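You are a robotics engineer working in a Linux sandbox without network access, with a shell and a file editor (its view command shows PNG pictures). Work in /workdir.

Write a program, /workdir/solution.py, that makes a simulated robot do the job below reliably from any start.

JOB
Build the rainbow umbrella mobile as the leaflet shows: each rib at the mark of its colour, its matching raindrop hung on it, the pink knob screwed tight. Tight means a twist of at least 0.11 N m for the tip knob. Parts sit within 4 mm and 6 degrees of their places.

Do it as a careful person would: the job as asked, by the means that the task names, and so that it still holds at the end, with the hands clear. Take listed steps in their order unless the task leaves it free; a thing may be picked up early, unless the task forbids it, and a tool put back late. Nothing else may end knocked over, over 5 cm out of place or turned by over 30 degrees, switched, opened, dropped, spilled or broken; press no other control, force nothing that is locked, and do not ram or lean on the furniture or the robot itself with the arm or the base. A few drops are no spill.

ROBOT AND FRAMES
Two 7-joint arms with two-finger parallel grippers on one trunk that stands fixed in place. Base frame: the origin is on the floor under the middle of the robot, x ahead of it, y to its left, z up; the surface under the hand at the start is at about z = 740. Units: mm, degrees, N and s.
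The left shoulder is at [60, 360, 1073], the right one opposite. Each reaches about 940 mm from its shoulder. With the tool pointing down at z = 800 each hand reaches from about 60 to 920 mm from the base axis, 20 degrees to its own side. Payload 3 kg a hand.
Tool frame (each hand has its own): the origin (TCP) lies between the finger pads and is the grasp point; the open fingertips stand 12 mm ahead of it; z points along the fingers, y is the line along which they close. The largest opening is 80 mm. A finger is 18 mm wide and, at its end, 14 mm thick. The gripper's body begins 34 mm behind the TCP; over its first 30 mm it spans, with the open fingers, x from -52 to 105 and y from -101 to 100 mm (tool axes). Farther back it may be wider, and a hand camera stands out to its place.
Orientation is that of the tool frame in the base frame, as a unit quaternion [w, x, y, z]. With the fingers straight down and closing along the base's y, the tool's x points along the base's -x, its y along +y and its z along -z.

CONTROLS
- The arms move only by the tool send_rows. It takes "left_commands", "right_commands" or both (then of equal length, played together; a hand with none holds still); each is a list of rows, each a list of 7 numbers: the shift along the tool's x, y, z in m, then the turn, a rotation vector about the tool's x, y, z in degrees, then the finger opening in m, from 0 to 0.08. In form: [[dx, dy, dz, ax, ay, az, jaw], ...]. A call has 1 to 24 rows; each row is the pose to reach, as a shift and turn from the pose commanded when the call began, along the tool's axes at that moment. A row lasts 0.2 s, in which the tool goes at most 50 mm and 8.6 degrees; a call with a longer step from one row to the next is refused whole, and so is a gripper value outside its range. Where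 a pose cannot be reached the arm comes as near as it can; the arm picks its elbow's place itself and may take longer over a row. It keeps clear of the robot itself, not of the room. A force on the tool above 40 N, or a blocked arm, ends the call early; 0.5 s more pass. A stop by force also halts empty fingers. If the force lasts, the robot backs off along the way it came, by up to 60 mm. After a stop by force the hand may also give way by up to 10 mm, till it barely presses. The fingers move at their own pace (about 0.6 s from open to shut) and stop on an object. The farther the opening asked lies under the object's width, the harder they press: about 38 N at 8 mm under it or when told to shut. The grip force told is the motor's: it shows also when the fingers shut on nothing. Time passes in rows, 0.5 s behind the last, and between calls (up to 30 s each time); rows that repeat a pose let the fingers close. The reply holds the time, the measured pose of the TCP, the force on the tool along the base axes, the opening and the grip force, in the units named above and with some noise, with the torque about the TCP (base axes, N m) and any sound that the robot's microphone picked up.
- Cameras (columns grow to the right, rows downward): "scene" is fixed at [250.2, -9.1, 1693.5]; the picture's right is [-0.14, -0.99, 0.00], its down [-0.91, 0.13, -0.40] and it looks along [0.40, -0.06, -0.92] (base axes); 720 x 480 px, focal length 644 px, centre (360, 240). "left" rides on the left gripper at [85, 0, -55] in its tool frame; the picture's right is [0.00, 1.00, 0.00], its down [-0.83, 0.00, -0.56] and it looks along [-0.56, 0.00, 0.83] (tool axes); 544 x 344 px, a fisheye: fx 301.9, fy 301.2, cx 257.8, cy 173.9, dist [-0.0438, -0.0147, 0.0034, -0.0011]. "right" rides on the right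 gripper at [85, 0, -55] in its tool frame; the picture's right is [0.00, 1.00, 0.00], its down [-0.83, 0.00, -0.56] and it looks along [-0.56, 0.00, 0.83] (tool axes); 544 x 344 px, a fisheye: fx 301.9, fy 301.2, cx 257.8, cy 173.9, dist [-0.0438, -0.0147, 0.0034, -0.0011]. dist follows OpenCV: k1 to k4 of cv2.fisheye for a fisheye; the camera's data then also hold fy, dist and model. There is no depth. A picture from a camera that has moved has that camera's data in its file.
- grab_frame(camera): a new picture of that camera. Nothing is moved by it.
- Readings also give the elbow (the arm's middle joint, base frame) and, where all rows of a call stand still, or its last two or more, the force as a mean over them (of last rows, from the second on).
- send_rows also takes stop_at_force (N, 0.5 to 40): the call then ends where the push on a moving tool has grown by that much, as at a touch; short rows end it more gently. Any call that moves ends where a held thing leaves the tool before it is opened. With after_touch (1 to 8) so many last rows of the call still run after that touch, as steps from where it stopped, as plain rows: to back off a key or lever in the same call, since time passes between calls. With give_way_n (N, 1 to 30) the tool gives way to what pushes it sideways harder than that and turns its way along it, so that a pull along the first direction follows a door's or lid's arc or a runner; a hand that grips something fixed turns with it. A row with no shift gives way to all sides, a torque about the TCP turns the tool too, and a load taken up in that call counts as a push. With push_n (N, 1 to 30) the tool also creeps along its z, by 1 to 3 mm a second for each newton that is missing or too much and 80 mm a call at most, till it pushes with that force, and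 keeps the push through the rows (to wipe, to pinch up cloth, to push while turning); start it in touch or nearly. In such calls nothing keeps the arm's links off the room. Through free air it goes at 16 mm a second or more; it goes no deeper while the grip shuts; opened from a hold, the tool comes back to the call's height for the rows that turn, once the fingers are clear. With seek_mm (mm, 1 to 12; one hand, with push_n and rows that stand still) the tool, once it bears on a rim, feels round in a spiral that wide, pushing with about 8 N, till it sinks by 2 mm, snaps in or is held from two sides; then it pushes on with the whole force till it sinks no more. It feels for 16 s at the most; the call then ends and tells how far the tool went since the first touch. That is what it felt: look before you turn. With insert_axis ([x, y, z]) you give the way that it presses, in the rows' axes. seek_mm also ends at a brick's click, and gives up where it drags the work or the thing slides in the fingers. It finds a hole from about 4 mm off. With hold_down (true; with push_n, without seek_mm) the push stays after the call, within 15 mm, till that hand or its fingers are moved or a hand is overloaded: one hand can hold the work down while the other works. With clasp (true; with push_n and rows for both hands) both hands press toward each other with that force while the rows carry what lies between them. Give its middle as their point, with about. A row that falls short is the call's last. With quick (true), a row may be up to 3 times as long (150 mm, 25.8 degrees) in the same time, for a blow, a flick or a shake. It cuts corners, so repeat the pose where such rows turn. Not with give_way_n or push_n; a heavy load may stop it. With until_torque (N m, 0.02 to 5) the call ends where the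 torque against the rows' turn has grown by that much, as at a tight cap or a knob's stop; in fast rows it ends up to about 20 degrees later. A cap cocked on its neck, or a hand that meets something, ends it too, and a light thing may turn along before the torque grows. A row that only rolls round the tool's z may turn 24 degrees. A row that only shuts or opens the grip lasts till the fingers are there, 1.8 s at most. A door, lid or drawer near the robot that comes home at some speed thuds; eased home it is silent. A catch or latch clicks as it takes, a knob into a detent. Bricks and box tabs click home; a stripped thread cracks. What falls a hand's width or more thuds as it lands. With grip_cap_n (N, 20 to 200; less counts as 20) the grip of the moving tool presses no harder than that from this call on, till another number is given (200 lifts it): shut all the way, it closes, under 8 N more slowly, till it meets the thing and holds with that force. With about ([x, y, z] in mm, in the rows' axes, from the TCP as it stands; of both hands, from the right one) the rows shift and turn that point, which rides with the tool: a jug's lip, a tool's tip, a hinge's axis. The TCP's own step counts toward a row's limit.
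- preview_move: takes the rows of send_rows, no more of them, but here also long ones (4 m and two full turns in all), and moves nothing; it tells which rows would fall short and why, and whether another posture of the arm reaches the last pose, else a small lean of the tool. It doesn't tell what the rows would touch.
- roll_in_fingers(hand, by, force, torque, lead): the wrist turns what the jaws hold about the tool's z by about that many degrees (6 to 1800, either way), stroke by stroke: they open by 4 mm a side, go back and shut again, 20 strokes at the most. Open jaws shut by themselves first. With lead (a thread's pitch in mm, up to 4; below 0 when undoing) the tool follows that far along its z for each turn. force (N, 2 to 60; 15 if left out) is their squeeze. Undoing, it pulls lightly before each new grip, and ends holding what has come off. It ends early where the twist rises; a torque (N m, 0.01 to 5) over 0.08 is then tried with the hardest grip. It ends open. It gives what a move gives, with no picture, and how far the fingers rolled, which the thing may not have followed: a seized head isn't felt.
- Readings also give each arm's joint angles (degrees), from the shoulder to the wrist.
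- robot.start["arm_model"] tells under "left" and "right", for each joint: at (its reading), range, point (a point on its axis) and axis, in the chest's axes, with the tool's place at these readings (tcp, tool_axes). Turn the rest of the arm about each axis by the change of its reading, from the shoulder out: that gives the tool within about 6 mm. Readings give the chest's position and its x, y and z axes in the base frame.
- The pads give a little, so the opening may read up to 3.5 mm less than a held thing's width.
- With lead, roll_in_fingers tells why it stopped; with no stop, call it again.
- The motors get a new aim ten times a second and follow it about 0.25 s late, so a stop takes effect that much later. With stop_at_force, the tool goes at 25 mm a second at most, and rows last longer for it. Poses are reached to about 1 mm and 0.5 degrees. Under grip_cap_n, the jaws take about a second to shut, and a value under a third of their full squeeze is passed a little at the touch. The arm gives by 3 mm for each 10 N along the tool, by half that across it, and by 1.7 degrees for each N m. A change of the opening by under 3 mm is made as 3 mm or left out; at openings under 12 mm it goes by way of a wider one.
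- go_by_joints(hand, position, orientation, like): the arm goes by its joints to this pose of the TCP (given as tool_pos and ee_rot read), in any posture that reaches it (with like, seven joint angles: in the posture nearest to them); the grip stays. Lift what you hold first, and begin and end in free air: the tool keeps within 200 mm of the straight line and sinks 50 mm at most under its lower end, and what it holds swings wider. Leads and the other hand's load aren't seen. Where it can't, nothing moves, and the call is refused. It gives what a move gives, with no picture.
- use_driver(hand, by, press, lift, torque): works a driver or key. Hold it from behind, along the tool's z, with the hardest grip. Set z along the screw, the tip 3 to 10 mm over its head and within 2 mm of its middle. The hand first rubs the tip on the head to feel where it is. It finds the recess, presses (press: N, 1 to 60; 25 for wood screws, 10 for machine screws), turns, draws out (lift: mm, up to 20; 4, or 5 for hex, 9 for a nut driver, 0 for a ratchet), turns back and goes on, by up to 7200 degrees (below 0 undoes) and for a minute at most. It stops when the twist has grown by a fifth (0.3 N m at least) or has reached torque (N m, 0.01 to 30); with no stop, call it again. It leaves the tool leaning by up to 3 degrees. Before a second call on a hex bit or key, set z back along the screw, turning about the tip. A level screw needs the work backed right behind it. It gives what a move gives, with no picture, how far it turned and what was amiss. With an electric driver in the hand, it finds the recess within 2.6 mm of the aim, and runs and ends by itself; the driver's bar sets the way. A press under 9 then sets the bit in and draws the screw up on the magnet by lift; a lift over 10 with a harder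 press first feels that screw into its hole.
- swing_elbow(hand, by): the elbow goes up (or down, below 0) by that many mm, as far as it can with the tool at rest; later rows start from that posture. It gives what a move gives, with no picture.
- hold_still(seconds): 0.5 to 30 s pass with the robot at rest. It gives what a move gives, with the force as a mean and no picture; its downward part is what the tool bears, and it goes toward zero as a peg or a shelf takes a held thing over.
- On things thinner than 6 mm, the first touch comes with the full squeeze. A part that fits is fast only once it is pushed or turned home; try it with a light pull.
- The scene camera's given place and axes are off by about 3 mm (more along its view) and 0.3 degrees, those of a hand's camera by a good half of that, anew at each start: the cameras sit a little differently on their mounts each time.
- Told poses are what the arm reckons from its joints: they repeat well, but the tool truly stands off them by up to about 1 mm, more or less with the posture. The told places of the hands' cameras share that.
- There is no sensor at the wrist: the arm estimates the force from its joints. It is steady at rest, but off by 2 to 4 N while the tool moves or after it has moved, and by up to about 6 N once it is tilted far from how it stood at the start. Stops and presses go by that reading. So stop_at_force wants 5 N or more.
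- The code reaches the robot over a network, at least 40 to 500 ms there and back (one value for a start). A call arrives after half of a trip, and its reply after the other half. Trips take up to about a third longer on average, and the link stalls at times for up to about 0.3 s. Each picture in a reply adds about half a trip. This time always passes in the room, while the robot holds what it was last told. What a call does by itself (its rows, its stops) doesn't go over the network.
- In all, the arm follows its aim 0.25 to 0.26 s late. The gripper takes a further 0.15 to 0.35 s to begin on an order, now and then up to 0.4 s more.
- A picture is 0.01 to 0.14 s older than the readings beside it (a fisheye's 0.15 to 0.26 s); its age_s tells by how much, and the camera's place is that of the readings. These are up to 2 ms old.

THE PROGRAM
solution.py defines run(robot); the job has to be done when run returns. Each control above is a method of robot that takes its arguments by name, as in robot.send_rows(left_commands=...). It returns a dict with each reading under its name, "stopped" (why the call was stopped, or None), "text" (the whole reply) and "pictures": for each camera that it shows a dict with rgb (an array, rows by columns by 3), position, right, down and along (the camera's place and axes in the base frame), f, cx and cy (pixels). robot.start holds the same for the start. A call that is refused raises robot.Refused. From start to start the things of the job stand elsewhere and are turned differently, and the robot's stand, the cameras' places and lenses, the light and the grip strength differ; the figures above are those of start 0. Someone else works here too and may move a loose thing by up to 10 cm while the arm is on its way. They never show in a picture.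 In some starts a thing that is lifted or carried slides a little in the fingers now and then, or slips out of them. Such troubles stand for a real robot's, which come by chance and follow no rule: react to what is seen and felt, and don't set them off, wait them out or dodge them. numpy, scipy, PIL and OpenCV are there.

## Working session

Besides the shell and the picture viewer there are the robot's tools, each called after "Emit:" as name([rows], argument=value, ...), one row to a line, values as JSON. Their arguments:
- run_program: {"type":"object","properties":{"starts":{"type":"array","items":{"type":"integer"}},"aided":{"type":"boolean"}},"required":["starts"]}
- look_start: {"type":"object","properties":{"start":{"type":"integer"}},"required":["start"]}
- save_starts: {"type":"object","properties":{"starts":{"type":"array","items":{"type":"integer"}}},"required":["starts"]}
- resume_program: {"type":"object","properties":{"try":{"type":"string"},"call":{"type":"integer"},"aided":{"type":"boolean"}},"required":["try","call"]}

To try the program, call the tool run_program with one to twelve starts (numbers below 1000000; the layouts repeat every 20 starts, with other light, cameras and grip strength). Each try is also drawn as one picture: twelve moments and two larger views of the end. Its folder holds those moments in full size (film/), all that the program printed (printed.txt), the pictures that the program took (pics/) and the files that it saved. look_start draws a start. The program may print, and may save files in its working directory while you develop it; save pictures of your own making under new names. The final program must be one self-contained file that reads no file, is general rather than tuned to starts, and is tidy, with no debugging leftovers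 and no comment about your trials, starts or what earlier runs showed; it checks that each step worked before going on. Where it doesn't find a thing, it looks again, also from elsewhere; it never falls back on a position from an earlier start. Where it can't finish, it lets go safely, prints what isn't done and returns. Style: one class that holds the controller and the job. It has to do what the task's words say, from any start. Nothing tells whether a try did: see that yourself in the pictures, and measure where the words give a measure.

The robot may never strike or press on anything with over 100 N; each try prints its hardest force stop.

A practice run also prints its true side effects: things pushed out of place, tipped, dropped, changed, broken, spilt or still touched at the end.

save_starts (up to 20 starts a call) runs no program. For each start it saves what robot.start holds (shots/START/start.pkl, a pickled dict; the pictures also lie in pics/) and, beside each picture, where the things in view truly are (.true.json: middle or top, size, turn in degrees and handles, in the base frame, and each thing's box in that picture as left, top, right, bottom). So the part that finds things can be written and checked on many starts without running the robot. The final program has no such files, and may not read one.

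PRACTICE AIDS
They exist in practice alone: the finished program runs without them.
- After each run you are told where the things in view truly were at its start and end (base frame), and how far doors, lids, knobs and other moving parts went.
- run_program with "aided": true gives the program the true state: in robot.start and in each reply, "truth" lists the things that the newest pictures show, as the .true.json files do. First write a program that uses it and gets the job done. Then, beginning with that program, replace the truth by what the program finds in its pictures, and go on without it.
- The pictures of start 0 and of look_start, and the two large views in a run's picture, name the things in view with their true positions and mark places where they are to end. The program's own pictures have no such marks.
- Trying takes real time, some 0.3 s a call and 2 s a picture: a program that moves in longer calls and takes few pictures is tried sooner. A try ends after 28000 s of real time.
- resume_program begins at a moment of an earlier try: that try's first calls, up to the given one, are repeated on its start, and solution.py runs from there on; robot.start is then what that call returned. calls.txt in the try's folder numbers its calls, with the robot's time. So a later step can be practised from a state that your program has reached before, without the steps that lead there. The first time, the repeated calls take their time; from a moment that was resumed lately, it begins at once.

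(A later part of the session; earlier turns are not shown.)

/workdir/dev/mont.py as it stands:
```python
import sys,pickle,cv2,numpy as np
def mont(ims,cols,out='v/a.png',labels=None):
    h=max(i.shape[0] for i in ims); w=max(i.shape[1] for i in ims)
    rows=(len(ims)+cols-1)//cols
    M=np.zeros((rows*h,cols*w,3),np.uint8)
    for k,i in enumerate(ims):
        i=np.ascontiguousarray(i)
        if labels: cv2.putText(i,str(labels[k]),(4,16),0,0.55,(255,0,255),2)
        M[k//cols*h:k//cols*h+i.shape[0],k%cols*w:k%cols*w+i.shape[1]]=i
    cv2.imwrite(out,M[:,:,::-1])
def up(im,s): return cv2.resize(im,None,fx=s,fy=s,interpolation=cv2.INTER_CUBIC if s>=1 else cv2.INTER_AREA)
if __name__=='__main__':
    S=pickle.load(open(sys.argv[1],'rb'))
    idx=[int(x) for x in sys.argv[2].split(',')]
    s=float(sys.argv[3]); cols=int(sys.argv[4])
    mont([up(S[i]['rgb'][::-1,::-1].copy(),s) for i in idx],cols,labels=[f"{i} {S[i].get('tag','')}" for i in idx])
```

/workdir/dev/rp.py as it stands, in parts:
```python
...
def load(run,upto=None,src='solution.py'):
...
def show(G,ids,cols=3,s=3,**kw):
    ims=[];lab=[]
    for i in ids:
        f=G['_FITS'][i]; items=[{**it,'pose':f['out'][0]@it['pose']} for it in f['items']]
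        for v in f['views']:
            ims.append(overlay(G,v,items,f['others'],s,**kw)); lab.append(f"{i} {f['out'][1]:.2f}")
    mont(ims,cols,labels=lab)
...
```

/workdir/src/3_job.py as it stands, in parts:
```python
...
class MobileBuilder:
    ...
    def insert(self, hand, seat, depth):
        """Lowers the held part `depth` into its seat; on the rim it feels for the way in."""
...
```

Emit:
run_program(starts=[111,100,109,116], aided=true)

```text
start 111: the program ran to its end; ended at 840 s after 363 calls; force stops 1, the hardest at 40 N; side effects: mobile drop blue on the floor; picture: runs/012_start111/film.png
truly, at the start (base frame, mm): mobile stand middle [556.0, -75.0, 824.0], turned 172.0 degrees; umbrella rib middle [495.0, 183.0, 779.0], turned 90.0 degrees; raindrop pendant middle [600.0, -287.0, 784.0], turned -90.0 degrees; umbrella rib middle [600.0, 183.0, 779.0], turned 90.0 degrees; raindrop pendant middle [664.0, -287.0, 784.0], turned -90.0 degrees; umbrella rib middle [705.0, 183.0, 779.0], turned 90.0 degrees; raindrop pendant middle [504.0, -223.0, 784.0], turned -90.0 degrees; umbrella rib middle [565.0, 183.0, 779.0], turned 90.0 degrees; raindrop pendant middle [568.0, -223.0, 784.0], turned -90.0 degrees; umbrella rib middle [670.0, 183.0, 779.0], turned 90.0 degrees; raindrop pendant middle [632.0, -223.0, 784.0], turned -90.0 degrees; umbrella rib middle [530.0, 183.0, 779.0], turned 90.0 degrees; raindrop pendant middle [696.0, -223.0, 784.0], turned -90.0 degrees; umbrella rib middle [635.0, 183.0, 779.0], turned 90.0 degrees; raindrop pendant middle [536.0, -287.0, 784.0], turned -90.0 degrees; crown ring middle [627.0, 65.0, 746.0], turned -19.0 degrees
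truly, at the end (base frame, mm): mobile stand middle [544.0, -48.0, 824.0], turned 130.0 degrees; umbrella rib middle [520.0, -105.0, 850.0], turned -113.0 degrees; raindrop pendant middle [462.0, -231.0, 742.0], turned -24.0 degrees; umbrella rib middle [572.0, -103.0, 849.0], turned -63.0 degrees; raindrop pendant middle [589.0, -136.0, 821.0], turned -150.0 degrees; umbrella rib middle [705.0, 183.0, 779.0], turned 90.0 degrees; raindrop pendant middle [504.0, -223.0, 784.0], turned -90.0 degrees; umbrella rib middle [592.0, -8.0, 850.0], turned 39.0 degrees; raindrop pendant middle [670.0, 64.0, 742.0], turned -53.0 degrees; umbrella rib middle [543.0, 14.0, 850.0], turned 91.0 degrees; raindrop pendant middle [524.0, 101.0, 757.0], turned -148.0 degrees; umbrella rib middle [494.0, -11.0, 850.0], turned 143.0 degrees; raindrop pendant middle [67.0, 476.0, 2.0], turned -93.0 degrees; umbrella rib middle [534.0, 92.0, 750.0], turned -174.0 degrees; raindrop pendant middle [562.0, 61.0, 748.0], turned -76.0 degrees; crown ring middle [544.0, -48.0, 892.0], turned -26.0 degrees
yellow rib: the left hand did not get where it should
yellow rib: the left hand did not get where it should
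purple rib: the stand is not to be seen
purple rib: the purple rib keeps sliding in the fingers
ring: the ring does not lie on the ribs
ring: the ring does not lie on the ribs
knob: the stand is not to be seen
knob: there is no room to take the knob
red raindrop: the stand is not to be seen
red raindrop: the stand is not to be seen
yellow raindrop: there is no room to take the yellow raindrop
yellow raindrop: there is no room to take the yellow raindrop
green raindrop: the stand is not to be seen
green raindrop: the right hand did not get where it should
teal raindrop: the teal raindrop did not go over its hook
teal raindrop: the stand is not to be seen
blue raindrop: the right hand did not get where it should
blue raindrop: the stand is not to be seen
purple raindrop: the purple rib is not to be seen
purple raindrop: the purple rib is not to be seen

start 100: the program ran to its end; ended at 566 s after 278 calls; force stops 1, the hardest at 40 N; side effects: mobile drop purple on the floor; picture: runs/012_start100/film.png
truly, at the start (base frame, mm): mobile stand middle [576.0, -27.0, 824.0], turned 145.0 degrees; umbrella rib middle [495.0, 183.0, 779.0], turned 90.0 degrees; raindrop pendant middle [600.0, -287.0, 784.0], turned -90.0 degrees; umbrella rib middle [600.0, 183.0, 779.0], turned 90.0 degrees; raindrop pendant middle [664.0, -287.0, 784.0], turned -90.0 degrees; umbrella rib middle [705.0, 183.0, 779.0], turned 90.0 degrees; raindrop pendant middle [504.0, -223.0, 784.0], turned -90.0 degrees; umbrella rib middle [565.0, 183.0, 779.0], turned 90.0 degrees; raindrop pendant middle [568.0, -223.0, 784.0], turned -90.0 degrees; umbrella rib middle [670.0, 183.0, 779.0], turned 90.0 degrees; raindrop pendant middle [632.0, -223.0, 784.0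], turned -90.0 degrees; umbrella rib middle [530.0, 183.0, 779.0], turned 90.0 degrees; raindrop pendant middle [696.0, -223.0, 784.0], turned -90.0 degrees; umbrella rib middle [635.0, 183.0, 779.0], turned 90.0 degrees; raindrop pendant middle [536.0, -287.0, 784.0], turned -90.0 degrees; crown ring middle [430.0, -223.0, 746.0], turned -35.0 degrees
truly, at the end (base frame, mm): mobile stand middle [559.0, -36.0, 824.0], turned 122.0 degrees; umbrella rib middle [526.0, -90.0, 849.0], turned -122.0 degrees; raindrop pendant middle [433.0, -337.0, 742.0], turned -79.0 degrees; umbrella rib middle [579.0, -95.0, 849.0], turned -71.0 degrees; raindrop pendant middle [617.0, -233.0, 761.0], turned -162.0 degrees; umbrella rib middle [618.0, -57.0, 849.0], turned -19.0 degrees; raindrop pendant middle [774.0, -129.0, 742.0], turned 60.0 degrees; umbrella rib middle [611.0, -2.0, 849.0], turned 32.0 degrees; raindrop pendant middle [568.0, -223.0, 784.0], turned -90.0 degrees; umbrella rib middle [566.0, 26.0, 849.0], turned 84.0 degrees; raindrop pendant middle [632.0, -223.0, 784.0], turned -89.0 degrees; umbrella rib middle [513.0, 10.0, 849.0], turned 135.0 degrees; raindrop pendant middle [485.0, 37.0, 816.0], turned -135.0 degrees; umbrella rib middle [494.0, -43.0, 848.0], turned -173.0 degrees; raindrop pendant middle [392.0, 92.0, 2.0], turned 133.0 degrees; crown ring middle [560.0, -37.0, 895.0], turned 45.0 degrees
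ring: the ring does not lie on the ribs
ring: the left hand did not get where it should
red raindrop: the stand is not to be seen
red raindrop: the stand is not to be seen
orange raindrop: the stand is not to be seen
orange raindrop: the stand is not to be seen
yellow raindrop: the stand is not to be seen
yellow raindrop: the stand is not to be seen
green raindrop: there is no room to take the green raindrop
green raindrop: there is no room to take the green raindrop
teal raindrop: there is no room to take the teal raindrop
teal raindrop: there is no room to take the teal raindrop
purple raindrop: the purple raindrop did not go over its hook
purple raindrop: the purple rib is not to be seen

start 109: the program ran to its end; ended at 704 s after 274 calls; force stops 1, the hardest at 40 N; side effects: none; picture: runs/012_start109/film.png
truly, at the start (base frame, mm): mobile stand middle [647.0, -72.0, 824.0], turned 136.0 degrees; umbrella rib middle [545.0, 183.0, 779.0], turned 90.0 degrees; raindrop pendant middle [650.0, -287.0, 784.0], turned -90.0 degrees; umbrella rib middle [650.0, 183.0, 779.0], turned 90.0 degrees; raindrop pendant middle [714.0, -287.0, 784.0], turned -90.0 degrees; umbrella rib middle [755.0, 183.0, 779.0], turned 90.0 degrees; raindrop pendant middle [554.0, -223.0, 784.0], turned -90.0 degrees; umbrella rib middle [615.0, 183.0, 779.0], turned 90.0 degrees; raindrop pendant middle [618.0, -223.0, 784.0], turned -90.0 degrees; umbrella rib middle [720.0, 183.0, 779.0], turned 90.0 degrees; raindrop pendant middle [682.0, -223.0, 784.0], turned -90.0 degrees; umbrella rib middle [580.0, 183.0, 779.0], turned 90.0 degrees; raindrop pendant middle [746.0, -223.0, 784.0], turned -90.0 degrees; umbrella rib middle [685.0, 183.0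, 779.0], turned 90.0 degrees; raindrop pendant middle [586.0, -287.0, 784.0], turned -90.0 degrees; crown ring middle [797.0, 49.0, 746.0], turned -55.0 degrees
truly, at the end (base frame, mm): mobile stand middle [595.0, -43.0, 824.0], turned 118.0 degrees; umbrella rib middle [558.0, -93.0, 850.0], turned -127.0 degrees; raindrop pendant middle [453.0, -198.0, 742.0], turned -117.0 degrees; umbrella rib middle [611.0, -103.0, 850.0], turned -75.0 degrees; raindrop pendant middle [657.0, -168.0, 753.0], turned -169.0 degrees; umbrella rib middle [652.0, -68.0, 849.0], turned -24.0 degrees; raindrop pendant middle [554.0, -223.0, 784.0], turned -90.0 degrees; umbrella rib middle [650.0, -13.0, 850.0], turned 29.0 degrees; raindrop pendant middle [618.0, -223.0, 784.0], turned -90.0 degrees; umbrella rib middle [605.0, 18.0, 850.0], turned 80.0 degrees; raindrop pendant middle [682.0, -223.0, 784.0], turned -90.0 degrees; umbrella rib middle [555.0, 4.0, 850.0], turned 131.0 degrees; raindrop pendant middle [509.0, 167.0, 752.0], turned 78.0 degrees; umbrella rib middle [533.0, -45.0, 849.0], turned -178.0 degrees; raindrop pendant middle [194.0, -101.0, 48.0], turned 69.0 degrees; crown ring middle [595.0, -43.0, 892.0], turned 176.0 degrees
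ring: the ring does not lie on the ribs
ring: the ring is not to be seen
red raindrop: the stand is not to be seen
red raindrop: the stand is not to be seen
orange raindrop: the stand is not to be seen
orange raindrop: the stand is not to be seen
yellow raindrop: there is no room to take the yellow raindrop
yellow raindrop: there is no room to take the yellow raindrop
green raindrop: there is no room to take the green raindrop
green raindrop: there is no room to take the green raindrop
teal raindrop: there is no room to take the teal raindrop
teal raindrop: there is no room to take the teal raindrop
blue raindrop: the stand is not to be seen
blue raindrop: the stand is not to be seen
purple raindrop: the stand is not to be seen
purple raindrop: the right hand did not get where it should

start 116: the program ran to its end; ended at 570 s after 308 calls; force stops 0; side effects: mobile rib green on the floor; picture: runs/012_start116/film.png
truly, at the start (base frame, mm): mobile stand middle [754.0, -96.0, 824.0], turned -39.0 degrees; umbrella rib middle [545.0, 83.0, 779.0], turned 90.0 degrees; raindrop pendant middle [650.0, -387.0, 784.0], turned -90.0 degrees; umbrella rib middle [650.0, 83.0, 779.0], turned 90.0 degrees; raindrop pendant middle [714.0, -387.0, 784.0], turned -90.0 degrees; umbrella rib middle [755.0, 83.0, 779.0], turned 90.0 degrees; raindrop pendant middle [554.0, -323.0, 784.0], turned -90.0 degrees; umbrella rib middle [615.0, 83.0, 779.0], turned 90.0 degrees; raindrop pendant middle [618.0, -323.0, 784.0], turned -90.0 degrees; umbrella rib middle [720.0, 83.0, 779.0], turned 90.0 degrees; raindrop pendant middle [682.0, -323.0, 784.0], turned -90.0 degrees; umbrella rib middle [580.0, 83.0, 779.0], turned 90.0 degrees; raindrop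 pendant middle [746.0, -323.0, 784.0], turned -90.0 degrees; umbrella rib middle [685.0, 83.0, 779.0], turned 90.0 degrees; raindrop pendant middle [586.0, -387.0, 784.0], turned -90.0 degrees; crown ring middle [484.0, 7.0, 746.0], turned 149.0 degrees
truly, at the end (base frame, mm): mobile stand middle [600.0, -136.0, 824.0], turned -36.0 degrees; umbrella rib middle [610.0, -74.0, 849.0], turned 80.0 degrees; raindrop pendant middle [617.0, -33.0, 820.0], turned 167.0 degrees; umbrella rib middle [558.0, -89.0, 849.0], turned 132.0 degrees; raindrop pendant middle [531.0, -58.0, 820.0], turned -141.0 degrees; umbrella rib middle [537.0, -139.0, 849.0], turned -177.0 degrees; raindrop pendant middle [496.0, -141.0, 820.0], turned -87.0 degrees; umbrella rib middle [521.0, -231.0, 22.0], turned 58.0 degrees; raindrop pendant middle [482.0, -309.0, 742.0], turned -29.0 degrees; umbrella rib middle [617.0, -196.0, 849.0], turned -74.0 degrees; raindrop pendant middle [628.0, -235.0, 820.0], turned -164.0 degrees; umbrella rib middle [657.0, -160.0, 849.0], turned -23.0 degrees; raindrop pendant middle [695.0, -176.0, 819.0], turned -113.0 degrees; umbrella rib middle [878.0, 57.0, 742.0], turned 73.0 degrees; raindrop pendant middle [772.0, -33.0, 742.0], turned -61.0 degrees; crown ring middle [599.0, -136.0, 893.0], turned -134.0 degrees
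green rib: the green rib did not go in
green rib: the green rib did not go in
purple rib: the stand is not to be seen
purple rib: the stand is not to be seen
knob: the right hand did not get where it should
knob: the right hand did not get where it should
red raindrop: the stand is not to be seen
green raindrop: the green rib is not to be seen
green raindrop: the green rib is not to be seen
purple raindrop: the purple rib is not to be seen
purple raindrop: the purple rib is not to be seen
```

```bash
cd /workdir && cp solution.py /tmp/s12.py && awk '/===== mount_rib yellow/,/===== mount_rib green/' runs/012_start111/log.txt | cut -c1-260 | head -50; awk '/===== mount_rib purple/,/===== screw_knob/' runs/012_start111/log.txt | cut -c1-220 | head -150
```

```text
===== mount_rib yellow rib
#75 send l 11  p [656.4  77.7 960.5] F [0.7 0.3 0.7] M -0.11 w 18.5 t 148.8 
#76 send l 11  p [704.2 159.2 857. ] F [1.7 0.1 2.2] M 0.0 w 18.5 t 151.6 
#77 picture left
   fit46 rib 2 x5 v1 d [ 1.22 -1.61 -1.14 -0.    0.    0.01] share 0.89 n 481 at [704.7 143.4 756.3  90.    0.    0.2]
   fit47 rib 2 x1 v1 d [ 0.    0.02  0.01  0.03 -0.15 -0.05] share 1.00 n 138 at [704.7 143.4 756.3  90.   -0.1   0.2]
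#78 send l 13 {'stop_at_force': 8.0} p [704.6 160.7 812.3] F [2.3 0.7 2. ] M 0.04 w 18.5 t 154.9 STOP stopped in row 12 (left hand): the force on the tool changed by as much as was asked; the 
PRINT yellow rib: the left hand did not get where it should
#79 send l 2  p [704.6 160.5 812.1] F [2.3 0.6 2. ] M 0.03 w 26.6 t 156.1 
#80 send l 15  p [704.7 160.4 960.4] F [ 0.  -0.6  0.4] M -0.12 w 26.6 t 159.7 
#81 send l 7  p [704.7 160.2 855.3] F [0.8 0.1 1.3] M 0.09 w 17.6 t 161.7 
#82 picture left
   fit48 rib 2 x5 v1 d [ 0.96 -1.18 -1.11  0.02  0.   -0.03] share 0.70 n 401 at [705.8 144.3 755.2  90.   -0.1   0.2]
   fit49 rib 2 x1 v1 d [ 0.01  1.13 -0.01 -0.51 -0.05  0.24] share 0.92 n 115 at [704.7 144.3 755.2  90.2  -0.2  -0.3]
#83 send l 13 {'stop_at_force': 8.0} p [705.6 160.3 827.5] F [-0.3  0.   1.4] M 0.07 w 17.6 t 164.3 STOP stopped in row 9 (left hand): the force on the tool changed by as much as was asked; the c
PRINT yellow rib: the left hand did not get where it should
#84 send l 2  p [704.6 160.3 827.5] F [ 1.3 -0.1  1.3] M 0.06 w 25.5 t 165.5 
#85 send l 14  p [704.6 160.3 960.4] F [ 0.1  0.6 -0.6] M -0.01 w 25.5 t 168.9 
===== mount_rib green rib
===== mount_rib purple rib
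#133 send l 20  p [632.8 159.2 855.5] F [ 1.3 -0.9  2.1] M 0.18 w 18.5 t 252.5 
#134 picture left
   fit77 rib 6 x2 v1 d [-2.45 -1.34 -0.26  0.05 -0.   -0.17] share 0.85 n 221 at [634.4 139.7 757.4  89.9   0.    0.2]
   fit78 rib 6 x1 v1 d [ 0.04 -0.13  0.    0.11 -0.13  0.11] share 0.91 n 121 at [634.5 139.7 757.4  90.   -0.1   0.3]
#135 send l 12 {'stop_at_force': 8.0} p [635.6 156.8 806.8] F [ 1.9 -0.2  3.5] M 0.09 w 18.5 t 255.8 
#136 send l 2  p [635.6 156.8 806.9] F [ 2.1 -0.3  3.4] M 0.09 w 3.4 t 257.1 
#137 send l 4  p [635.6 156.8 831.5] F [ 0.5 -1.6  0.7] M 0.09 w 3.4 t 258.5 
#138 send l 14  p [ 594.3   66.8 1015.4] F [ 1.1 -0.2  1.5] M 0.02 w 3.4 t 262.0 
#139 send l 13  p [ 530.7  -71.7 1015.5] F [0.4 0.2 2.3] M -0.06 w 3.4 t 265.4 
#140 picture left
   fit79 stand None x6 v1 d [ 0.63  0.14  0.93 -0.04  0.1   0.13] share 0.78 n 506 at [545.7 -35.8 828.9 -70.    0.1  -0. ]
   fit80 stand None x1 v1 d [ 0.41  0.01 -0.05  0.   -0.    0.35] share 1.00 n 47 at [545.9 -36.2 828.9 -69.6   0.1  -0. ]
   far end None
#141 send l 10  p [ 548.4   83.1 1020.4] F [ 1.2 -0.8  2.2] M -0.11 w 3.4 t 268.3 
#142 send r 18  p [ 532.9  -81.7 1095. ] F [-1.1  1.4 -1.2] M 0.06 w 37.8 t 272.5 
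#143 picture right
#144 send r 18  p [ 340.8 -401.1 1129.9] F [ 0.1  1.3 -0.9] M 0.14 w 37.8 t 276.9 
   fit81 rib 6 x1 v1 d [  2.82  -0.03  13.56   0.   -14.68   0.  ] share 0.06 n 10 at [ 545.6   83.2 1006.7  179.8   14.6 -179.8]
   fit82 rib 6 x1 v1 d [ 3.73  0.58  1.   -0.08 29.84  0.05] share 0.78 n 127 at [ 544.7   83.9 1019.3  179.6  -30.  -179.8]
   fit83 rib 6 x1 v1 d [ 3.73  0.6   1.   -0.07 19.83  0.06] share 0.79 n 129 at [ 544.7   83.9 1019.3  179.6  -19.9 -179.8]
   fit84 rib 6 x1 v1 d [ 3.74  0.59  1.   -0.06  9.83  0.07] share 0.79 n 128 at [ 544.7   83.9 1019.3  179.7   -9.9 -179.8]
   fit85 rib 6 x1 v1 d [ 3.73  0.58  0.99 -0.04 -0.16  0.08] share 0.79 n 128 at [ 544.7   83.9 1019.3  179.7    0.  -179.8]
   fit86 rib 6 x1 v1 d [  3.73   0.58   0.99  -0.02 -10.16   0.09] share 0.79 n 128 at [ 544.7   83.9 1019.3  179.7   10.  -179.8]
   fit87 rib 6 x1 v1 d [  3.73   0.58   0.99  -0.   -20.16   0.1 ] share 0.79 n 129 at [ 544.7   83.9 1019.3  179.8   20.  -179.8]
   fit88 rib 6 x1 v1 d [  3.73   0.58   0.99   0.02 -30.15   0.1 ] share 0.79 n 128 at [ 544.7   83.9 1019.3  179.8   30.  -179.7]
   fit89 rib 6 x1 v1 d [ -4.97   0.02  -4.27  -0.   -14.2    0.  ] share 0.04 n 7 at [ 553.4   83.3 1024.6  179.8   14.1 -179.8]
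#145 picture left
   far end [0.26 0.   0.01]
#146 send l 10  p [ 535.1  -70.  1014. ] F [ 1.3 -0.7  0.4] M 0.05 w 3.4 t 280.0 
#147 picture left
   fit90 stand None x6 v1 d [-0.19  0.34  1.03 -0.04  0.1  -1.01] share 0.76 n 498 at [546.1 -35.9 829.  -70.6   0.1  -0. ]
   fit91 stand None x1 v1 d [ 0.51  0.16 -0.04  0.   -0.    0.34] share 0.98 n 44 at [546.4 -36.3 829.  -70.3   0.1  -0. ]
   far end [-0.33  0.   -0.01]
#148 send l 5  p [535.5 -71.7 925.8] F [-1.1 -2.8 13.7] M 0.2 w 3.4 t 281.9 
#149 picture left
   fit92 stand None x6 v1 d [-0.03 -0.44  1.29 -0.05  0.08 -0.69] share 0.53 n 274 at [546.  -36.5 829.3 -71.    0.1  -0.1]
   fit93 stand None x6 v1 d [-1.58 -3.8   0.26 -0.05  0.09 -1.06] share 0.47 n 246 at [545.9 -35.8 828.3 -71.1   0.1  -0.1]
   fit94 stand None x6 v1 d [  3.88 -15.64   0.27  -0.05   0.09   3.95] share 0.47 n 246 at [545.9 -35.8 828.3 -71.1   0.1  -0. ]
   fit95 stand None x6 v1 d [ 9.56  2.04  0.25 -0.05  0.09 -6.06] share 0.48 n 249 at [545.9 -35.8 828.2 -71.1   0.1  -0.1]
   fit96 stand None x6 v1 d [-12.12 -10.16   0.27  -0.04   0.09   8.92] share 0.47 n 243 at [545.9 -35.8 828.3 -71.1   0.1  -0. ]
PRINT purple rib: the stand is not to be seen
#150 send l 10  p [ 536.4  -69.7 1008.6] F [ 1.3 -0.6  0.5] M 0.17 w 3.4 t 285.8 
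#151 send l 4  p [ 536.2  -69.7 1033.5] F [ 2.3  0.6 -1.3] M -0.06 w 3.4 t 287.3 
#152 send l 3  p [ 535.6  -70.1 1015. ] F [ 1.9 -0.6  2.5] M -0.07 w 3.4 t 288.5 
#153 picture left
   fit97 stand None x6 v1 d [-1.55  0.9   1.24 -0.02  0.02  0.59] share 0.77 n 502 at [546.8 -34.6 829.2 -69.7   0.   -0. ]
   fit98 stand None x1 v1 d [ 0.99 -0.15 -0.09  0.   -0.    0.3 ] share 0.98 n 48 at [547.  -35.6 829.1 -69.4   0.   -0. ]
   far end None
#154 send l 10  p [ 547.7   82.3 1020.7] F [ 0.9 -0.7  1.5] M 0.02 w 3.4 t 291.4 
#155 send r 18  p [ 534.1  -83.7 1094.5] F [-1.4 -0.2 -0.5] M 0.03 w 37.8 t 295.6 
#156 picture right
#157 send r 18  p [ 339.5 -399.7 1130. ] F [-0.2  1.3 -0.7] M -0.05 w 37.8 t 300.0 
   fit99 rib 6 x1 v1 d [ 2.28 -0.01  5.46  0.    0.18 -0.  ] share 0.08 n 12 at [ 545.4   82.7 1015.2 -180.    -0.2  179.8]
   fit100 rib 6 x1 v1 d [ 1.49  0.45 -0.73 -0.06 15.74  0.02] share 0.85 n 131 at [ 546.2   83.1 1021.4 -179.9  -15.7  179.7]
   fit101 rib 6 x1 v1 d [ 1.49  0.45 -0.73 -0.05  5.74  0.03] share 0.85 n 131 at [ 546.2   83.1 1021.4  180.    -5.7  179.7]
   fit102 rib 6 x1 v1 d [ 1.49  0.45 -0.73 -0.05 -4.26  0.04] share 0.85 n 131 at [ 546.2   83.2 1021.4  179.9    4.3  179.7]
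   fit103 rib 6 x1 v1 d [  1.49   0.45  -0.73  -0.04 -14.25   0.05] share 0.85 n 132 at [ 546.2   83.1 1021.4  179.9   14.3  179.7]
   fit104 rib 6 x1 v1 d [  1.49   0.45  -0.73  -0.03 -24.25   0.05] share 0.85 n 131 at [ 546.2   83.1 1021.4  179.8   24.3  179.7]
   fit105 rib 6 x1 v1 d [  1.49   0.45  -0.73  -0.02 -34.25   0.06] share 0.85 n 131 at [ 546.2   83.1 1021.4  179.8   34.3  179.7]
   fit106 rib 6 x1 v1 d [-1.89 -0.01 -5.26  0.    8.49 -0.  ] share 0.11 n 17 at [ 549.6   82.7 1026.  -180.    -8.5  179.8]
   fit107 rib 6 x1 v1 d [-1.92 -0.   -5.23  0.   -1.44 -0.  ] share 0.11 n 17 at [ 549.6   82.7 1025.9  180.     1.4  179.8]
#158 picture left
   far end [-0.17 -0.   -0.02]
#159 send l 11  p [ 537.1  -67.8 1015.3] F [ 0.  -0.2  2.1] M -0.06 w 3.4 t 303.1 
#160 picture left
   fit108 stand None x6 v1 d [-0.62  0.37  1.14  0.01  0.   -0.2 ] share 0.76 n 460 at [547.1 -34.9 829.1 -69.6   0.    0. ]
   fit109 stand None x1 v1 d [ 0.85 -0.3  -0.08  0.   -0.    0.34] share 0.98 n 47 at [547.1 -35.8 829.1 -69.3   0.    0. ]
   far end [0.25 0.   0.04]
#161 send l 5  p [538.4 -69.9 925.8] F [-2.9 -0.9 17.7] M 0.02 w 3.4 t 305.0 
#162 picture left
   fit110 stand None x6 v1 d [-0.92 -0.31  1.09 -0.03  0.08 -0.66] share 0.61 n 292 at [546.5 -35.  829.1 -69.9   0.1  -0. ]
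   fit111 stand None x1 v1 d [ 0.72  0.13 -0.11  0.   -0.    0.41] share 0.96 n 47 at [546.9 -35.6 829.  -69.5   0.1  -0. ]
   far end None
#163 send l 15  p [ 548.    84.1 1012.2] F [ 1.  -1.4  1.9] M 0.18 w 3.4 t 309.1 
#164 send r 18  p [ 533.3  -82.2 1095.8] F [-0.5  0.5 -0.9] M 0.12 w 37.8 t 313.3 
#165 picture right
#166 send r 18  p [ 339.2 -400.4 1131.4] F [-0.8  1.1 -1.3] M 0.04 w 37.8 t 317.6 
   fit112 rib 6 x1 v1 d [ 21.63  -0.12  24.15   0.01 -18.22   0.01] share 0.04 n 7 at [ 526.2   84.2  988.3  179.8   17.6 -179.9]
   fit113 rib 6 x1 v1 d [ 1.06  0.25  0.08 -0.06 17.69  0.01] share 0.83 n 126 at [ 547.    84.6 1012.1  179.7  -18.3 -179.9]
   fit114 rib 6 x1 v1 d [ 1.06  0.26  0.08 -0.06  7.69  0.02] share 0.82 n 125 at [ 547.    84.6 1012.1  179.7   -8.3 -179.9]
   fit115 rib 6 x1 v1 d [ 1.08  0.23  0.05 -0.05 -2.32  0.03] share 0.83 n 126 at [ 547.    84.5 1012.2  179.7    1.7 -179.9]
   fit116 rib 6 x1 v1 d [  1.06   0.26   0.08  -0.04 -12.3    0.04] share 0.83 n 126 at [ 547.    84.6 1012.1  179.8   11.7 -179.9]
   fit117 rib 6 x1 v1 d [  1.05   0.26   0.08  -0.04 -22.29   0.05] share 0.84 n 127 at [ 547.1   84.6 1012.1  179.8   21.7 -179.9]
   fit118 rib 6 x1 v1 d [  1.04   0.26   0.08  -0.03 -32.29   0.05] share 0.83 n 126 at [ 547.1   84.6 1012.1  179.8   31.7 -179.9]
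   fit119 rib 6 x1 v1 d [-0.91  0.03 -3.06 -0.01 10.81  0.  ] share 0.11 n 17 at [ 549.    84.3 1015.2  179.7  -11.4 -179.9]
   fit120 rib 6 x1 v1 d [-1.14  0.03 -3.2  -0.01  0.98  0.  ] share 0.11 n 17 at [ 549.3   84.3 1015.4  179.8   -1.6 -179.9]
#167 picture left
   far end [-0.16 -0.   -0.04]
#168 send l 13  p [ 537.9  -68.  1014.7] F [0.3 0.  3.2] M 0.04 w 3.4 t 321.2 
#169 picture left
   fit121 stand None x6 v1 d [-0.96  0.69  1.23 -0.04  0.01  0.09] share 0.78 n 423 at [547.2 -34.5 829.2 -69.4   0.   -0. ]
   fit122 stand None x1 v1 d [ 0.69 -0.43 -0.06  0.   -0.    0.22] share 0.92 n 48 at [547.  -35.3 829.2 -69.2   0.   -0. ]
   far end [-0.29 -0.   -0.07]
#170 send l 5  p [538.  -69.  926.2] F [-0.2  0.8 16.5] M 0.26 w 3.4 t 323.0 
#171 picture left
   fit123 stand None x6 v1 d [-0.35  0.38  1.93 -0.04  0.05 -0.46] share 0.63 n 272 at [547.3 -34.8 829.9 -69.7   0.1  -0. ]
   fit124 stand None x1 v1 d [ 0.52 -0.01 -0.12  0.    0.    0.27] share 0.85 n 41 at [547.4 -35.3 829.8 -69.4   0.1  -0. ]
   far end None
#172 send l 17  p [ 547.2   83.8 1011.9] F [ 0.8 -1.6  0.2] M 0.15 w 3.4 t 327.3 
#173 send r 18  p [ 533.7  -81.9 1095. ] F [0.  0.8 0. ] M 0.13 w 37.8 t 331.5 
#174 picture right
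#175 send r 18  p [ 339.3 -400.8 1131. ] F [-0.1  0.7 -0.9] M 0.11 w 37.8 t 335.9 
   fit125 rib 6 x1 v1 d [11.06 -0.06  5.99  0.    8.52  0.01] share 0.07 n 12 at [ 536.2   83.7 1005.9 -179.5   -9.1  179.8]
   fit126 rib 6 x1 v1 d [ 2.32  0.4  -1.82 -0.04 19.21 -0.04] share 0.84 n 127 at [ 545.    84.2 1013.6 -179.4  -19.8  179.7]
   fit127 rib 6 x1 v1 d [ 2.3   0.39 -1.82 -0.05  9.22 -0.03] share 0.84 n 127 at [ 545.    84.2 1013.6 -179.5   -9.8  179.7]
   fit128 rib 6 x1 v1 d [ 2.32  0.38 -1.83 -0.05 -0.79 -0.02] share 0.85 n 128 at [ 545.    84.2 1013.7 -179.5    0.2  179.7]
   fit129 rib 6 x1 v1 d [  2.31   0.38  -1.83  -0.06 -10.78  -0.01] share 0.85 n 128 at [ 545.    84.2 1013.7 -179.6   10.2  179.7]
   fit130 rib 6 x1 v1 d [  2.3    0.38  -1.82  -0.06 -20.77  -0.  ] share 0.84 n 127 at [ 545.    84.2 1013.6 -179.6   20.2  179.7]
   fit131 rib 6 x1 v1 d [  2.29   0.38  -1.82  -0.05 -30.76   0.01] share 0.84 n 127 at [ 545.    84.2 1013.6 -179.7   30.2  179.7]
   fit132 rib 6 x1 v1 d [-8.48 -0.05 10.62 -0.    4.6  -0.  ] share 0.05 n 9 at [ 555.7   83.9 1001.1 -179.5   -5.2  179.8]
   fit133 rib 6 x1 v1 d [ 3.74  0.04 -5.94 -0.01 -0.06 -0.  ] share 0.07 n 11 at [ 543.6   83.8 1017.8 -179.5   -0.5  179.8]
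#176 picture left
   far end [ 0.02 -0.    0.01]
PRINT purple rib: the purple rib keeps sliding in the fingers
#177 send l 2  p [ 547.2   83.6 1011.8] F [-0.3 -0.6  1.4] M 0.0 w 39.5 t 337.6 
     text: heard: thud
===== put_ring ring
#178 send l 12  p [ 341.4  401.7 1128.5] F [ 1.1 -0.7  1.8] M 0.0 w 39.5 t 340.7 
#179 send r 16  p [ 657.8 -430.5  802.4] F [-0.3  1.2 -1.4] M 0.13 w 49.8 t 344.5 
#180 picture right
   fit134 ring 8 x1 v1 d [-2.5   1.81  0.04  0.   -0.    0.  ] share 1.00 n 82 at [ 656.2 -428.6  740.     0.2   -0.     0. ]
#181 send r 12 {'stop_at_force': 8.0} p [ 655.4 -428.5  755.6] F [-0.5  1.3 -0.3] M 0.07 w 49.8 t 347.7 
#182 send r 2  p [ 655.4 -428.5  755.7] F [-0.5  1.5 -0.3] M 0.08 w 37.0 t 349.6 
#183 send r 19  p [546.7 -37.3 960.6] F [ 0.8  1.4 -1.8] M 0.1 w 37.0 t 354.4 
#184 picture right
   fit135 stand None x6 v1 d [ 0.31  0.63  3.12 -0.07  0.03  0.15] share 0.58 n 345 at [548.1 -35.4 831.1 -69.3   0.   -0.1]
   fit136 stand None x1 v1 d [ 0.33 -0.46 -0.13  0.   -0.    0.02] share 0.84 n 54 at [547.8 -35.9 831.  -69.2   0.   -0.1]
   fit137 ring 8 x1 v1 d [-0.92  0.15 -0.54 -0.06 -0.26 -0.  ] share 0.76 n 59 at [546.6 -36.4 961.1 -94.9   0.6 179.4]
#185 send r 3  p [547.6 -37.3 949.8] F [ 0.4  1.6 -0.9] M 0.05 w 37.0 t 355.8 
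#186 picture right
   fit138 stand None x6 v1 d [ 0.04  0.15  2.41 -0.06  0.03 -0.03] share 0.62 n 359 at [548.  -35.9 830.4 -69.3   0.   -0.1]
   fit139 stand None x1 v1 d [ 0.18 -0.42 -0.12  0.   -0.    0.06] share 0.87 n 55 at [547.6 -36.2 830.3 -69.2   0.   -0.1]
   fit140 ring 8 x1 v1 d [ 0.36  0.8   0.22 -0.08  0.19 -0.  ] share 0.83 n 59 at [ 546.8  -37.6  949.6  -94.9   -0.5 -179.9]
#187 send r 4  p [547.8 -37.3 930.9] F [ 0.4  1.3 -0.3] M 0.08 w 37.0 t 357.6 
#188 send r 3  p [546.9 -37.6 931.1] F [ 0.8  1.2 -0.1] M 0.05 w 37.0 t 358.8 
#189 send r 3  p [548.1 -38.2 930.2] F [ 0.5  1.  -0.6] M 0.07 w 37.0 t 360.0 
#190 send r 20 {'stop_at_force': 7.0} p [547.6 -37.7 902.3] F [-0.4  0.5  0.9] M 0.1 w 37.0 t 364.6 
#191 send r 2  p [547.5 -37.7 902.2] F [-0.6  0.8 -0.8] M 0.11 w 50.1 t 366.0 
#192 send r 6  p [547.4 -37.  951.8] F [-0.1  1.4 -0.8] M 0.02 w 50.1 t 367.8 
#193 picture right
   fit141 stand None x6 v1 d [-0.49  0.34  2.02 -0.07  0.01  0.17] share 0.65 n 378 at [547.8 -35.6 830.  -69.    0.   -0.1]
   fit142 stand None x1 v1 d [ 0.4  -0.32 -0.1   0.   -0.   -0.04] share 0.84 n 53 at [547.6 -36.1 829.9 -69.1   0.   -0.1]
   fit143 ring 8 x1 v1 d [-0.56  0.53 -0.63 -0.26  0.01  0.  ] share 0.44 n 34 at [547.1 -36.7 887.7  85.2   0.   -0.3]
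PRINT ring: the ring does not lie on the ribs
#194 send r 12  p [547.6 -36.7 951.7] F [ 0.5  1.9 -1. ] M 0.21 w 50.1 t 371.2 
#195 picture right
   fit144 ring 8 x1 v1 d [ 0.52  0.02  0.02 -0.   -0.   -0.  ] share 0.63 n 46 at [547.7 -35.9 887.   85.2   0.3   0.1]
#196 send r 13 {'stop_at_force': 8.0} p [548.  -35.5 901.1] F [-0.1  0.2 -1.1] M 0.2 w 50.1 t 374.5 
#197 send r 2  p [548.  -35.4 901. ] F [ 0.1  0.5 -1.2] M 0.2 w 36.4 t 375.9 
```

```bash
cd /workdir && awk '/===== put_ring/,/===== hang_raindrop orange/' runs/012_start109/log.txt | cut -c1-200 | head -110
```

```text
===== put_ring ring
#148 send l 15  p [794.5  50.  804.8] F [ 0.2  0.7 -0.5] M -0.04 w 49.8 t 302.4 
#149 picture left
   fit89 ring 8 x1 v1 d [-0.25  0.34 -0.14 -0.    0.   -0.  ] share 1.00 n 82 at [794.7  49.6 739.9   0.    0.   -0. ]
#150 send l 13 {'stop_at_force': 8.0} p [795.   49.5 754.8] F [-0.1  0.   0.2] M 0.05 w 49.8 t 306.2 
#151 send l 2  p [794.8  49.8 754.7] F [-0.3  0.  -0.6] M -0.02 w 35.6 t 308.3 
#152 send l 15  p [587.1 -38.4 959.5] F [0.4 0.7 0.4] M -0.04 w 35.6 t 312.0 
#153 picture left
   fit90 stand None x8 v1 d [-0.93 -0.14  1.1  -0.01 -0.24  0.41] share 0.85 n 655 at [ 587.6  -35.9  829.1 -120.    -0.2   -0. ]
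   fit91 stand None x1 v1 d [-0.3   0.03 -0.04  0.    0.   -0.14] share 0.79 n 31 at [ 587.7  -35.7  829.1 -120.1   -0.2   -0. ]
   fit92 ring 8 x1 v1 d [-0.1  -0.17  0.57 -0.   -0.03 -0.  ] share 0.90 n 53 at [587.  -38.6 958.9 111.1  -0.  179.7]
#154 send l 3  p [587.7 -35.6 948. ] F [0.7 1.3 0.4] M -0.02 w 35.6 t 313.9 
#155 picture left
   fit93 stand None x8 v1 d [-0.08  0.18  1.09 -0.04 -0.24  0.21] share 0.79 n 586 at [ 587.9  -35.7  829.1 -119.9   -0.2   -0. ]
   fit94 stand None x1 v1 d [-0.22 -0.   -0.03  0.    0.   -0.12] share 0.88 n 28 at [ 588.   -35.5  829.1 -120.    -0.2   -0. ]
   fit95 ring 8 x1 v1 d [ 0.25 -0.03 -0.34 -0.01  0.22 -0.  ] share 0.92 n 55 at [587.6 -35.4 948.3 111.2  -0.2 179.7]
#156 send l 4  p [587.7 -36.2 929.9] F [1.1 0.9 1.6] M 0.11 w 35.6 t 315.9 
#157 send l 3  p [588.8 -35.3 928.8] F [1.9 0.4 1.7] M 0.09 w 35.6 t 317.3 
#158 send l 3  p [587.3 -36.7 928.9] F [ 1.2 -0.3  0.7] M 0.06 w 35.6 t 318.6 
#159 send l 20 {'stop_at_force': 7.0} p [587.9 -35.4 901.4] F [-0.7 -1.  -0.1] M 0.0 w 35.6 t 323.4 
#160 send l 2  p [587.9 -35.4 901.4] F [-0.5 -1.  -0.1] M -0.01 w 49.8 t 325.0 
#161 send l 6  p [587.7 -35.3 951.1] F [-0.1  0.5 -0.5] M -0.12 w 49.8 t 326.9 
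#162 picture left
   fit96 stand None x8 v1 d [-0.03  0.18  1.01 -0.05 -0.26 -0.2 ] share 0.79 n 574 at [ 588.1  -35.7  829.  -120.1   -0.3   -0.1]
   fit97 stand None x1 v1 d [-0.25 -0.19 -0.05  0.    0.   -0.07] share 0.88 n 30 at [ 588.1  -35.4  829.  -120.2   -0.3   -0.1]
   fit98 ring 8 x1 v1 d [-0.24  0.2  -0.45 -0.32  0.06  0.  ] share 0.57 n 43 at [587.9 -35.4 886.6 -53.4   0.1  -0.3]
PRINT ring: the ring does not lie on the ribs
#163 send l 10  p [588.1 -35.  950.4] F [-1.   1.7 -0.2] M 0.07 w 49.8 t 330.2 
#164 picture left
   fit99 ring 8 x1 v1 d [ 0.53  0.53  0.04 -0.    0.   -0.  ] share 0.51 n 37 at [588.6 -35.3 886.4 -53.2  -0.1   0.1]
   fit100 ring 8 x1 v1 d [ 7.73 -6.   -0.01 -0.   -0.   -0.  ] share 0.00 n 0 at [495.7  -2.  740.   -0.   -0.   -0. ]
   fit101 ring 8 x1 v1 d [15.67  2.2   0.03  0.   -0.    0.  ] share 0.50 n 41 at [ 969.7 -113.8  740.     0.    -0.     0. ]
   fit102 ring 8 x1 v1 d [10.34 -6.46  0.03  0.    0.    0.  ] share 0.54 n 44 at [ 968.3 -248.5  740.     0.     0.     0. ]
   fit103 ring 8 x1 v1 d [-7.74  2.21 -0.01  0.    0.   -0.  ] share 0.76 n 13 at [ 700.3 -127.8  740.    -0.     0.     0. ]
#165 send l 17  p [ 340.5  399.5 1131.2] F [ 0.1 -0.3  0.6] M -0.1 w 49.8 t 335.0 
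#166 send r 12  p [ 584.7 -216.3 1015. ] F [-0.4  0.3 -0.3] M 0.11 w 49.8 t 338.2 
#167 send r 12  p [ 700.1 -128.   804.4] F [-0.8  0.4  0.6] M 0.05 w 49.8 t 341.3 
#168 picture right
   fit104 ring 8 x1 v1 d [ 0.  0.  0. -0.  0. -0.] share 0.00 n 0 at [ 700.3 -127.8  740.    -0.     0.    -0. ]
   fit105 ring 8 x1 v1 d [0. 0. 0. 0. 0. 0.] share 0.00 n 0 at [ 666. -226.  740.   -0.    0.   -0.]
   fit106 ring 8 x1 v1 d [-18.08   0.65   0.08  -0.    -0.    -0.  ] share 0.24 n 9 at [ 357.9 -185.4  740.1   -0.    -0.    -0. ]
   fit107 ring 8 x1 v1 d [0. 0. 0. 0. 0. 0.] share 0.00 n 0 at [ 592. -222.  740.   -0.    0.   -0.]
   fit108 ring 8 x1 v1 d [ 3.99  2.2  -0.02  0.   -0.    0.  ] share 0.28 n 18 at [ 450.  -213.8  740.     0.    -0.     0. ]
PRINT ring: the ring is not to be seen
#169 send r 2  p [ 700.1 -128.1  804.6] F [-0.7  0.4  0.6] M 0.06 w 57.8 t 343.4 
#170 send r 15  p [ 701.3 -128.3  959.9] F [-0.9  0.6 -1.3] M -0.11 w 57.8 t 347.2 
===== screw_knob knob
#171 send r 15  p [ 588.9 -428.6  805.8] F [0.  0.6 0.2] M 0.07 w 38.9 t 351.0 
#172 picture right
   fit109 knob 7 x1 v1 d [ 0.89 -0.5   0.05 -0.    0.    0.  ] share 0.88 n 67 at [ 590.7 -427.6  740.1   89.7    0.    -0. ]
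#173 send r 12 {'stop_at_force': 8.0} p [ 591.  -427.7  756.5] F [-0.2  0.8  0.5] M 0.04 w 38.9 t 354.5 
#174 send r 2  p [ 591.  -427.7  756.4] F [-0.9  0.   0.2] M 0.1 w 25.1 t 356.1 
#175 send r 17  p [588.5 -35.3 959.8] F [-0.6  0.9 -0.2] M 0.01 w 25.1 t 360.2 
#176 picture right
   fit110 stand None x8 v1 d [-0.65  1.32  0.87 -0.06  0.05 -0.43] share 0.63 n 502 at [ 589.6  -35.8  828.9 -120.5    0.1   -0.1]
   fit111 stand None x1 v1 d [ 0.44  0.39 -0.08  0.    0.    0.2 ] share 0.82 n 28 at [ 589.7  -36.4  828.8 -120.3    0.1   -0.1]
   fit112 knob 7 x1 v1 d [ 0.8  -0.54 -0.93  0.03 -0.84 -0.  ] share 0.69 n 40 at [589.  -36.1 960.7 -94.3   1.1 179.9]
#177 send r 3  p [590.1 -35.5 947.8] F [-0.5  1.   0.2] M 0.07 w 25.1 t 362.1 
#178 picture right
   fit113 stand None x8 v1 d [-0.57 -0.31  0.86 -0.07  0.03 -0.08] share 0.60 n 460 at [ 589.6  -35.2  828.9 -120.6    0.    -0.1]
   fit114 stand None x1 v1 d [ 0.53  0.52 -0.09 -0.    0.    0.08] share 0.73 n 22 at [ 589.8  -35.9  828.8 -120.5    0.    -0.1]
   fit115 knob 7 x1 v1 d [-0.48 -0.3   0.19  0.02 -0.5   0.  ] share 0.62 n 36 at [ 590.4  -35.   947.6  -94.9   -0.3 -179.6]
#179 send r 4  p [589.8 -35.2 929.8] F [-0.7  1.1  1. ] M 0.08 w 25.1 t 364.1 
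#180 send r 18 {'stop_at_force': 6.0} p [589.1 -35.8 920.4] F [-0.9  0.1  0.6] M -0.08 w 25.1 t 367.3 STOP stopped in row 12 (right hand): the force on the tool changed by as much as was asked; the
#181 roll r 0 {'hand': 'right', 'by': 360, 'force': 15.0, 'torque': 0.18, 'lead': 1.4} p [590.3 -34.6 919.7] F [-0.8  1.1  0.7] M 0.02 w 38.9 t 395.8 
     text: fingers rolled: 360.0 | strokes: 4
#182 picture right
   fit116 knob 7 x1 v1 d [ 1.06 -1.37 -1.    0.02 -0.01  0.  ] share 0.74 n 61 at [590.7 -36.3 903.8  39.7   0.2   0.2]
#183 send r 3  p [590.  -37.  915.2] F [-0.5  1.4  0.6] M -0.09 w 42.2 t 397.5 
#184 roll r 0 {'hand': 'right', 'by': 1800, 'force': 15.0, 'torque': 0.18, 'lead': 1.4} p [589.  -39.7 911.3] F [-0.8  0.4  0.3] M -0.02 w 39.3 t 461.6 
     text: fingers rolled: 1060.0 | strokes: 7
#185 picture right
   fit117 knob 7 x1 v1 d [-1.75 -0.27 -3.18 -0.01 -0.02 -0.  ] share 0.78 n 64 at [589.5 -37.6 900.6  39.7   0.2   0.1]
#186 send r 11  p [588.9 -38.9 913.7] F [-0.1  1.4  0.2] M 0.01 w 42.2 t 464.9 
#187 send r 11  p [589.5 -37.3 915.6] F [-0.3  0.3 -0.6] M -0.07 w 42.2 t 467.9 
#188 roll r 0 {'hand': 'right', 'by': 1800, 'force': 15.0, 'torque': 0.18, 'lead': 1.4} p [587.6 -40.1 912.9] F [-0.7  0.2  0.1] M -0.06 w 39.9 t 528.9 STOP the twist at the wrist rose to the torque a
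     text: fingers rolled: 740.0 | strokes: 7
#189 picture right
   fit118 knob 7 x1 v1 d [-2.2  -1.05 -3.36  0.   -0.03  0.  ] share 0.67 n 55 at [588.5 -39.8 897.3  39.7   0.2   0.2]
#190 send r 4  p [588.9 -39.5 915.8] F [-0.5  0.5 -0.1] M -0.02 w 42.9 t 530.8 
#191 send r 2  p [588.1 -39.7 915.9] F [-3.1 -0.5 -0.2] M -0.06 w 25.1 t 532.4 
#192 send r 7  p [588.8 -40.3 916. ] F [-1.1  0.8  1.2] M 0.23 w 25.1 t 534.5 
#193 hold r 0 {'seconds': 1.0} p [588.8 -40.3 916. ] F [-1.1  0.4  1.1] M 0.16 w 25.1 t 536.3 
#194 send r 7  p [589.4 -39.5 915.9] F [ 0.8  1.7 -0.9] M 0.01 w 24.8 t 538.4 
#195 hold r 0 {'seconds': 1.0} p [589.4 -39.5 915.9] F [ 0.7  1.4 -0.8] M -0.08 w 24.8 t 540.2 
#196 send r 2  p [588.4 -39.6 915.8] F [-0.1  1.3 -0.9] M -0.01 w 41.9 t 541.7 
#197 hold r 0 {'seconds': 1.0} p [588.4 -39.6 915.9] F [-0.2  1.5 -0.8] M 0.0 w 41.9 t 543.5 
#198 send r 7  p [588.8 -38.5 976.2] F [0.  0.6 0.4] M -0.11 w 41.9 t 545.6 
#199 picture right
   fit119 stand None x9 v1 d [ 5.07  4.14  1.17  0.07  0.03 -5.12] share 0.58 n 525 at [ 590.6  -41.7  829.2 -125.7    0.     0.1]
   fit120 stand None x1 v1 d [ 0.03  0.98 -0.07  0.    0.    0.29] share 0.92 n 46 at [ 591.3  -42.3  829.1 -125.4    0.     0.1]
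===== hang_raindrop red raindrop
#200 send r 11  p [ 652.  -285.5  874. ] F [-1.2  0.8 -0.5] M -0.06 w 17.8 t 549.1 
#201 picture right
   fit121 raindrop 0 x7 v1 d [-0.24  0.78 -1.71  0.09 -0.04  0.05] share 0.98 n 483 at [ 651.1 -285.3  786.5  -89.9   -0.     0. ]
   fit122 raindrop 0 x1 v1 d [-0.05 -0.01  0.02  0.07 -0.17 -0.18] share 1.00 n 81 at [ 651.1 -285.2  786.6  -90.    -0.2    0.1]
#202 send r 13 {'stop_at_force': 8.0} p [ 650.9 -285.6  821.3] F [-0.5  0.7  0.8] M 0.07 w 17.8 t 552.9 
#203 send r 2  p [ 650.8 -285.6  821.4] F [-0.6  0.8  0.6] M 0.06 w 4.0 t 554.5 
#204 send r 4  p [ 651.  -285.1  845.7] F [0.2 0.9 0. ] M -0.07 w 4.0 t 556.0 
#205 send r 16  p [ 511.2 -157.  1015.7] F [-0.5  0.1  0.1] M -0.13 w 4.0 t 560.0 
#206 picture right
   fit123 stand None x9 v1 d [-0.55 -1.22  1.05  0.04 -0.02 -0.52] share 0.68 n 563 at [ 590.7  -41.1  829.  -125.9   -0.     0. ]
   fit124 stand None x1 v1 d [ 0.43  1.16 -0.17 -0.    0.    0.42] share 1.00 n 31 at [ 591.4  -42.1  828.9 -125.5   -0.     0. ]
   far end [0.84 0.   0.47]
#207 send r 6  p [ 510.  -154.4  860.3] F [-0.6  0.4 -0.5] M -0.17 w 4.0 t 562.4 
#208 picture right
   fit125 stand None x9 v1 d [ 3.11  1.71  1.27 -0.02 -0.03 -1.1 ] share 0.43 n 206 at [ 590.9  -45.7  829.3 -126.6   -0.    -0. ]
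   fit126 stand None x9 v1 d [ 6.81  6.03  0.51 -0.04 -0.02 -1.36] share 0.40 n 190 at [ 591.   -45.   828.5 -126.4   -0.    -0. ]
   fit127 stand None x9 v1 d [19.29  9.72  0.51 -0.04 -0.02  3.63] share 0.40 n 190 at [ 591.   -45.   828.5 -126.4   -0.    -0. ]
   fit128 stand None x9 v1 d [11.44 15.    0.1  -0.02 -0.01 -5.77] share 0.34 n 166 at [ 591.3  -41.4  828.1 -125.8   -0.    -0. ]
```

```bash
cd /workdir && cat > /tmp/a.py <<'E'
import sys; sys.path.insert(0,'dev')
from rp import *
G=load('012_start109',upto=210,src='/tmp/s12.py')
show(G,[98,110,123,125],cols=2,s=2)
E
time python3 /tmp/a.py
```

```text
ring: the ring does not lie on the ribs
ring: the ring is not to be seen
red raindrop: the stand is not to be seen
replay ended: EOFError()
real	0m15.961s
user	0m15.376s
sys	0m0.413s
```

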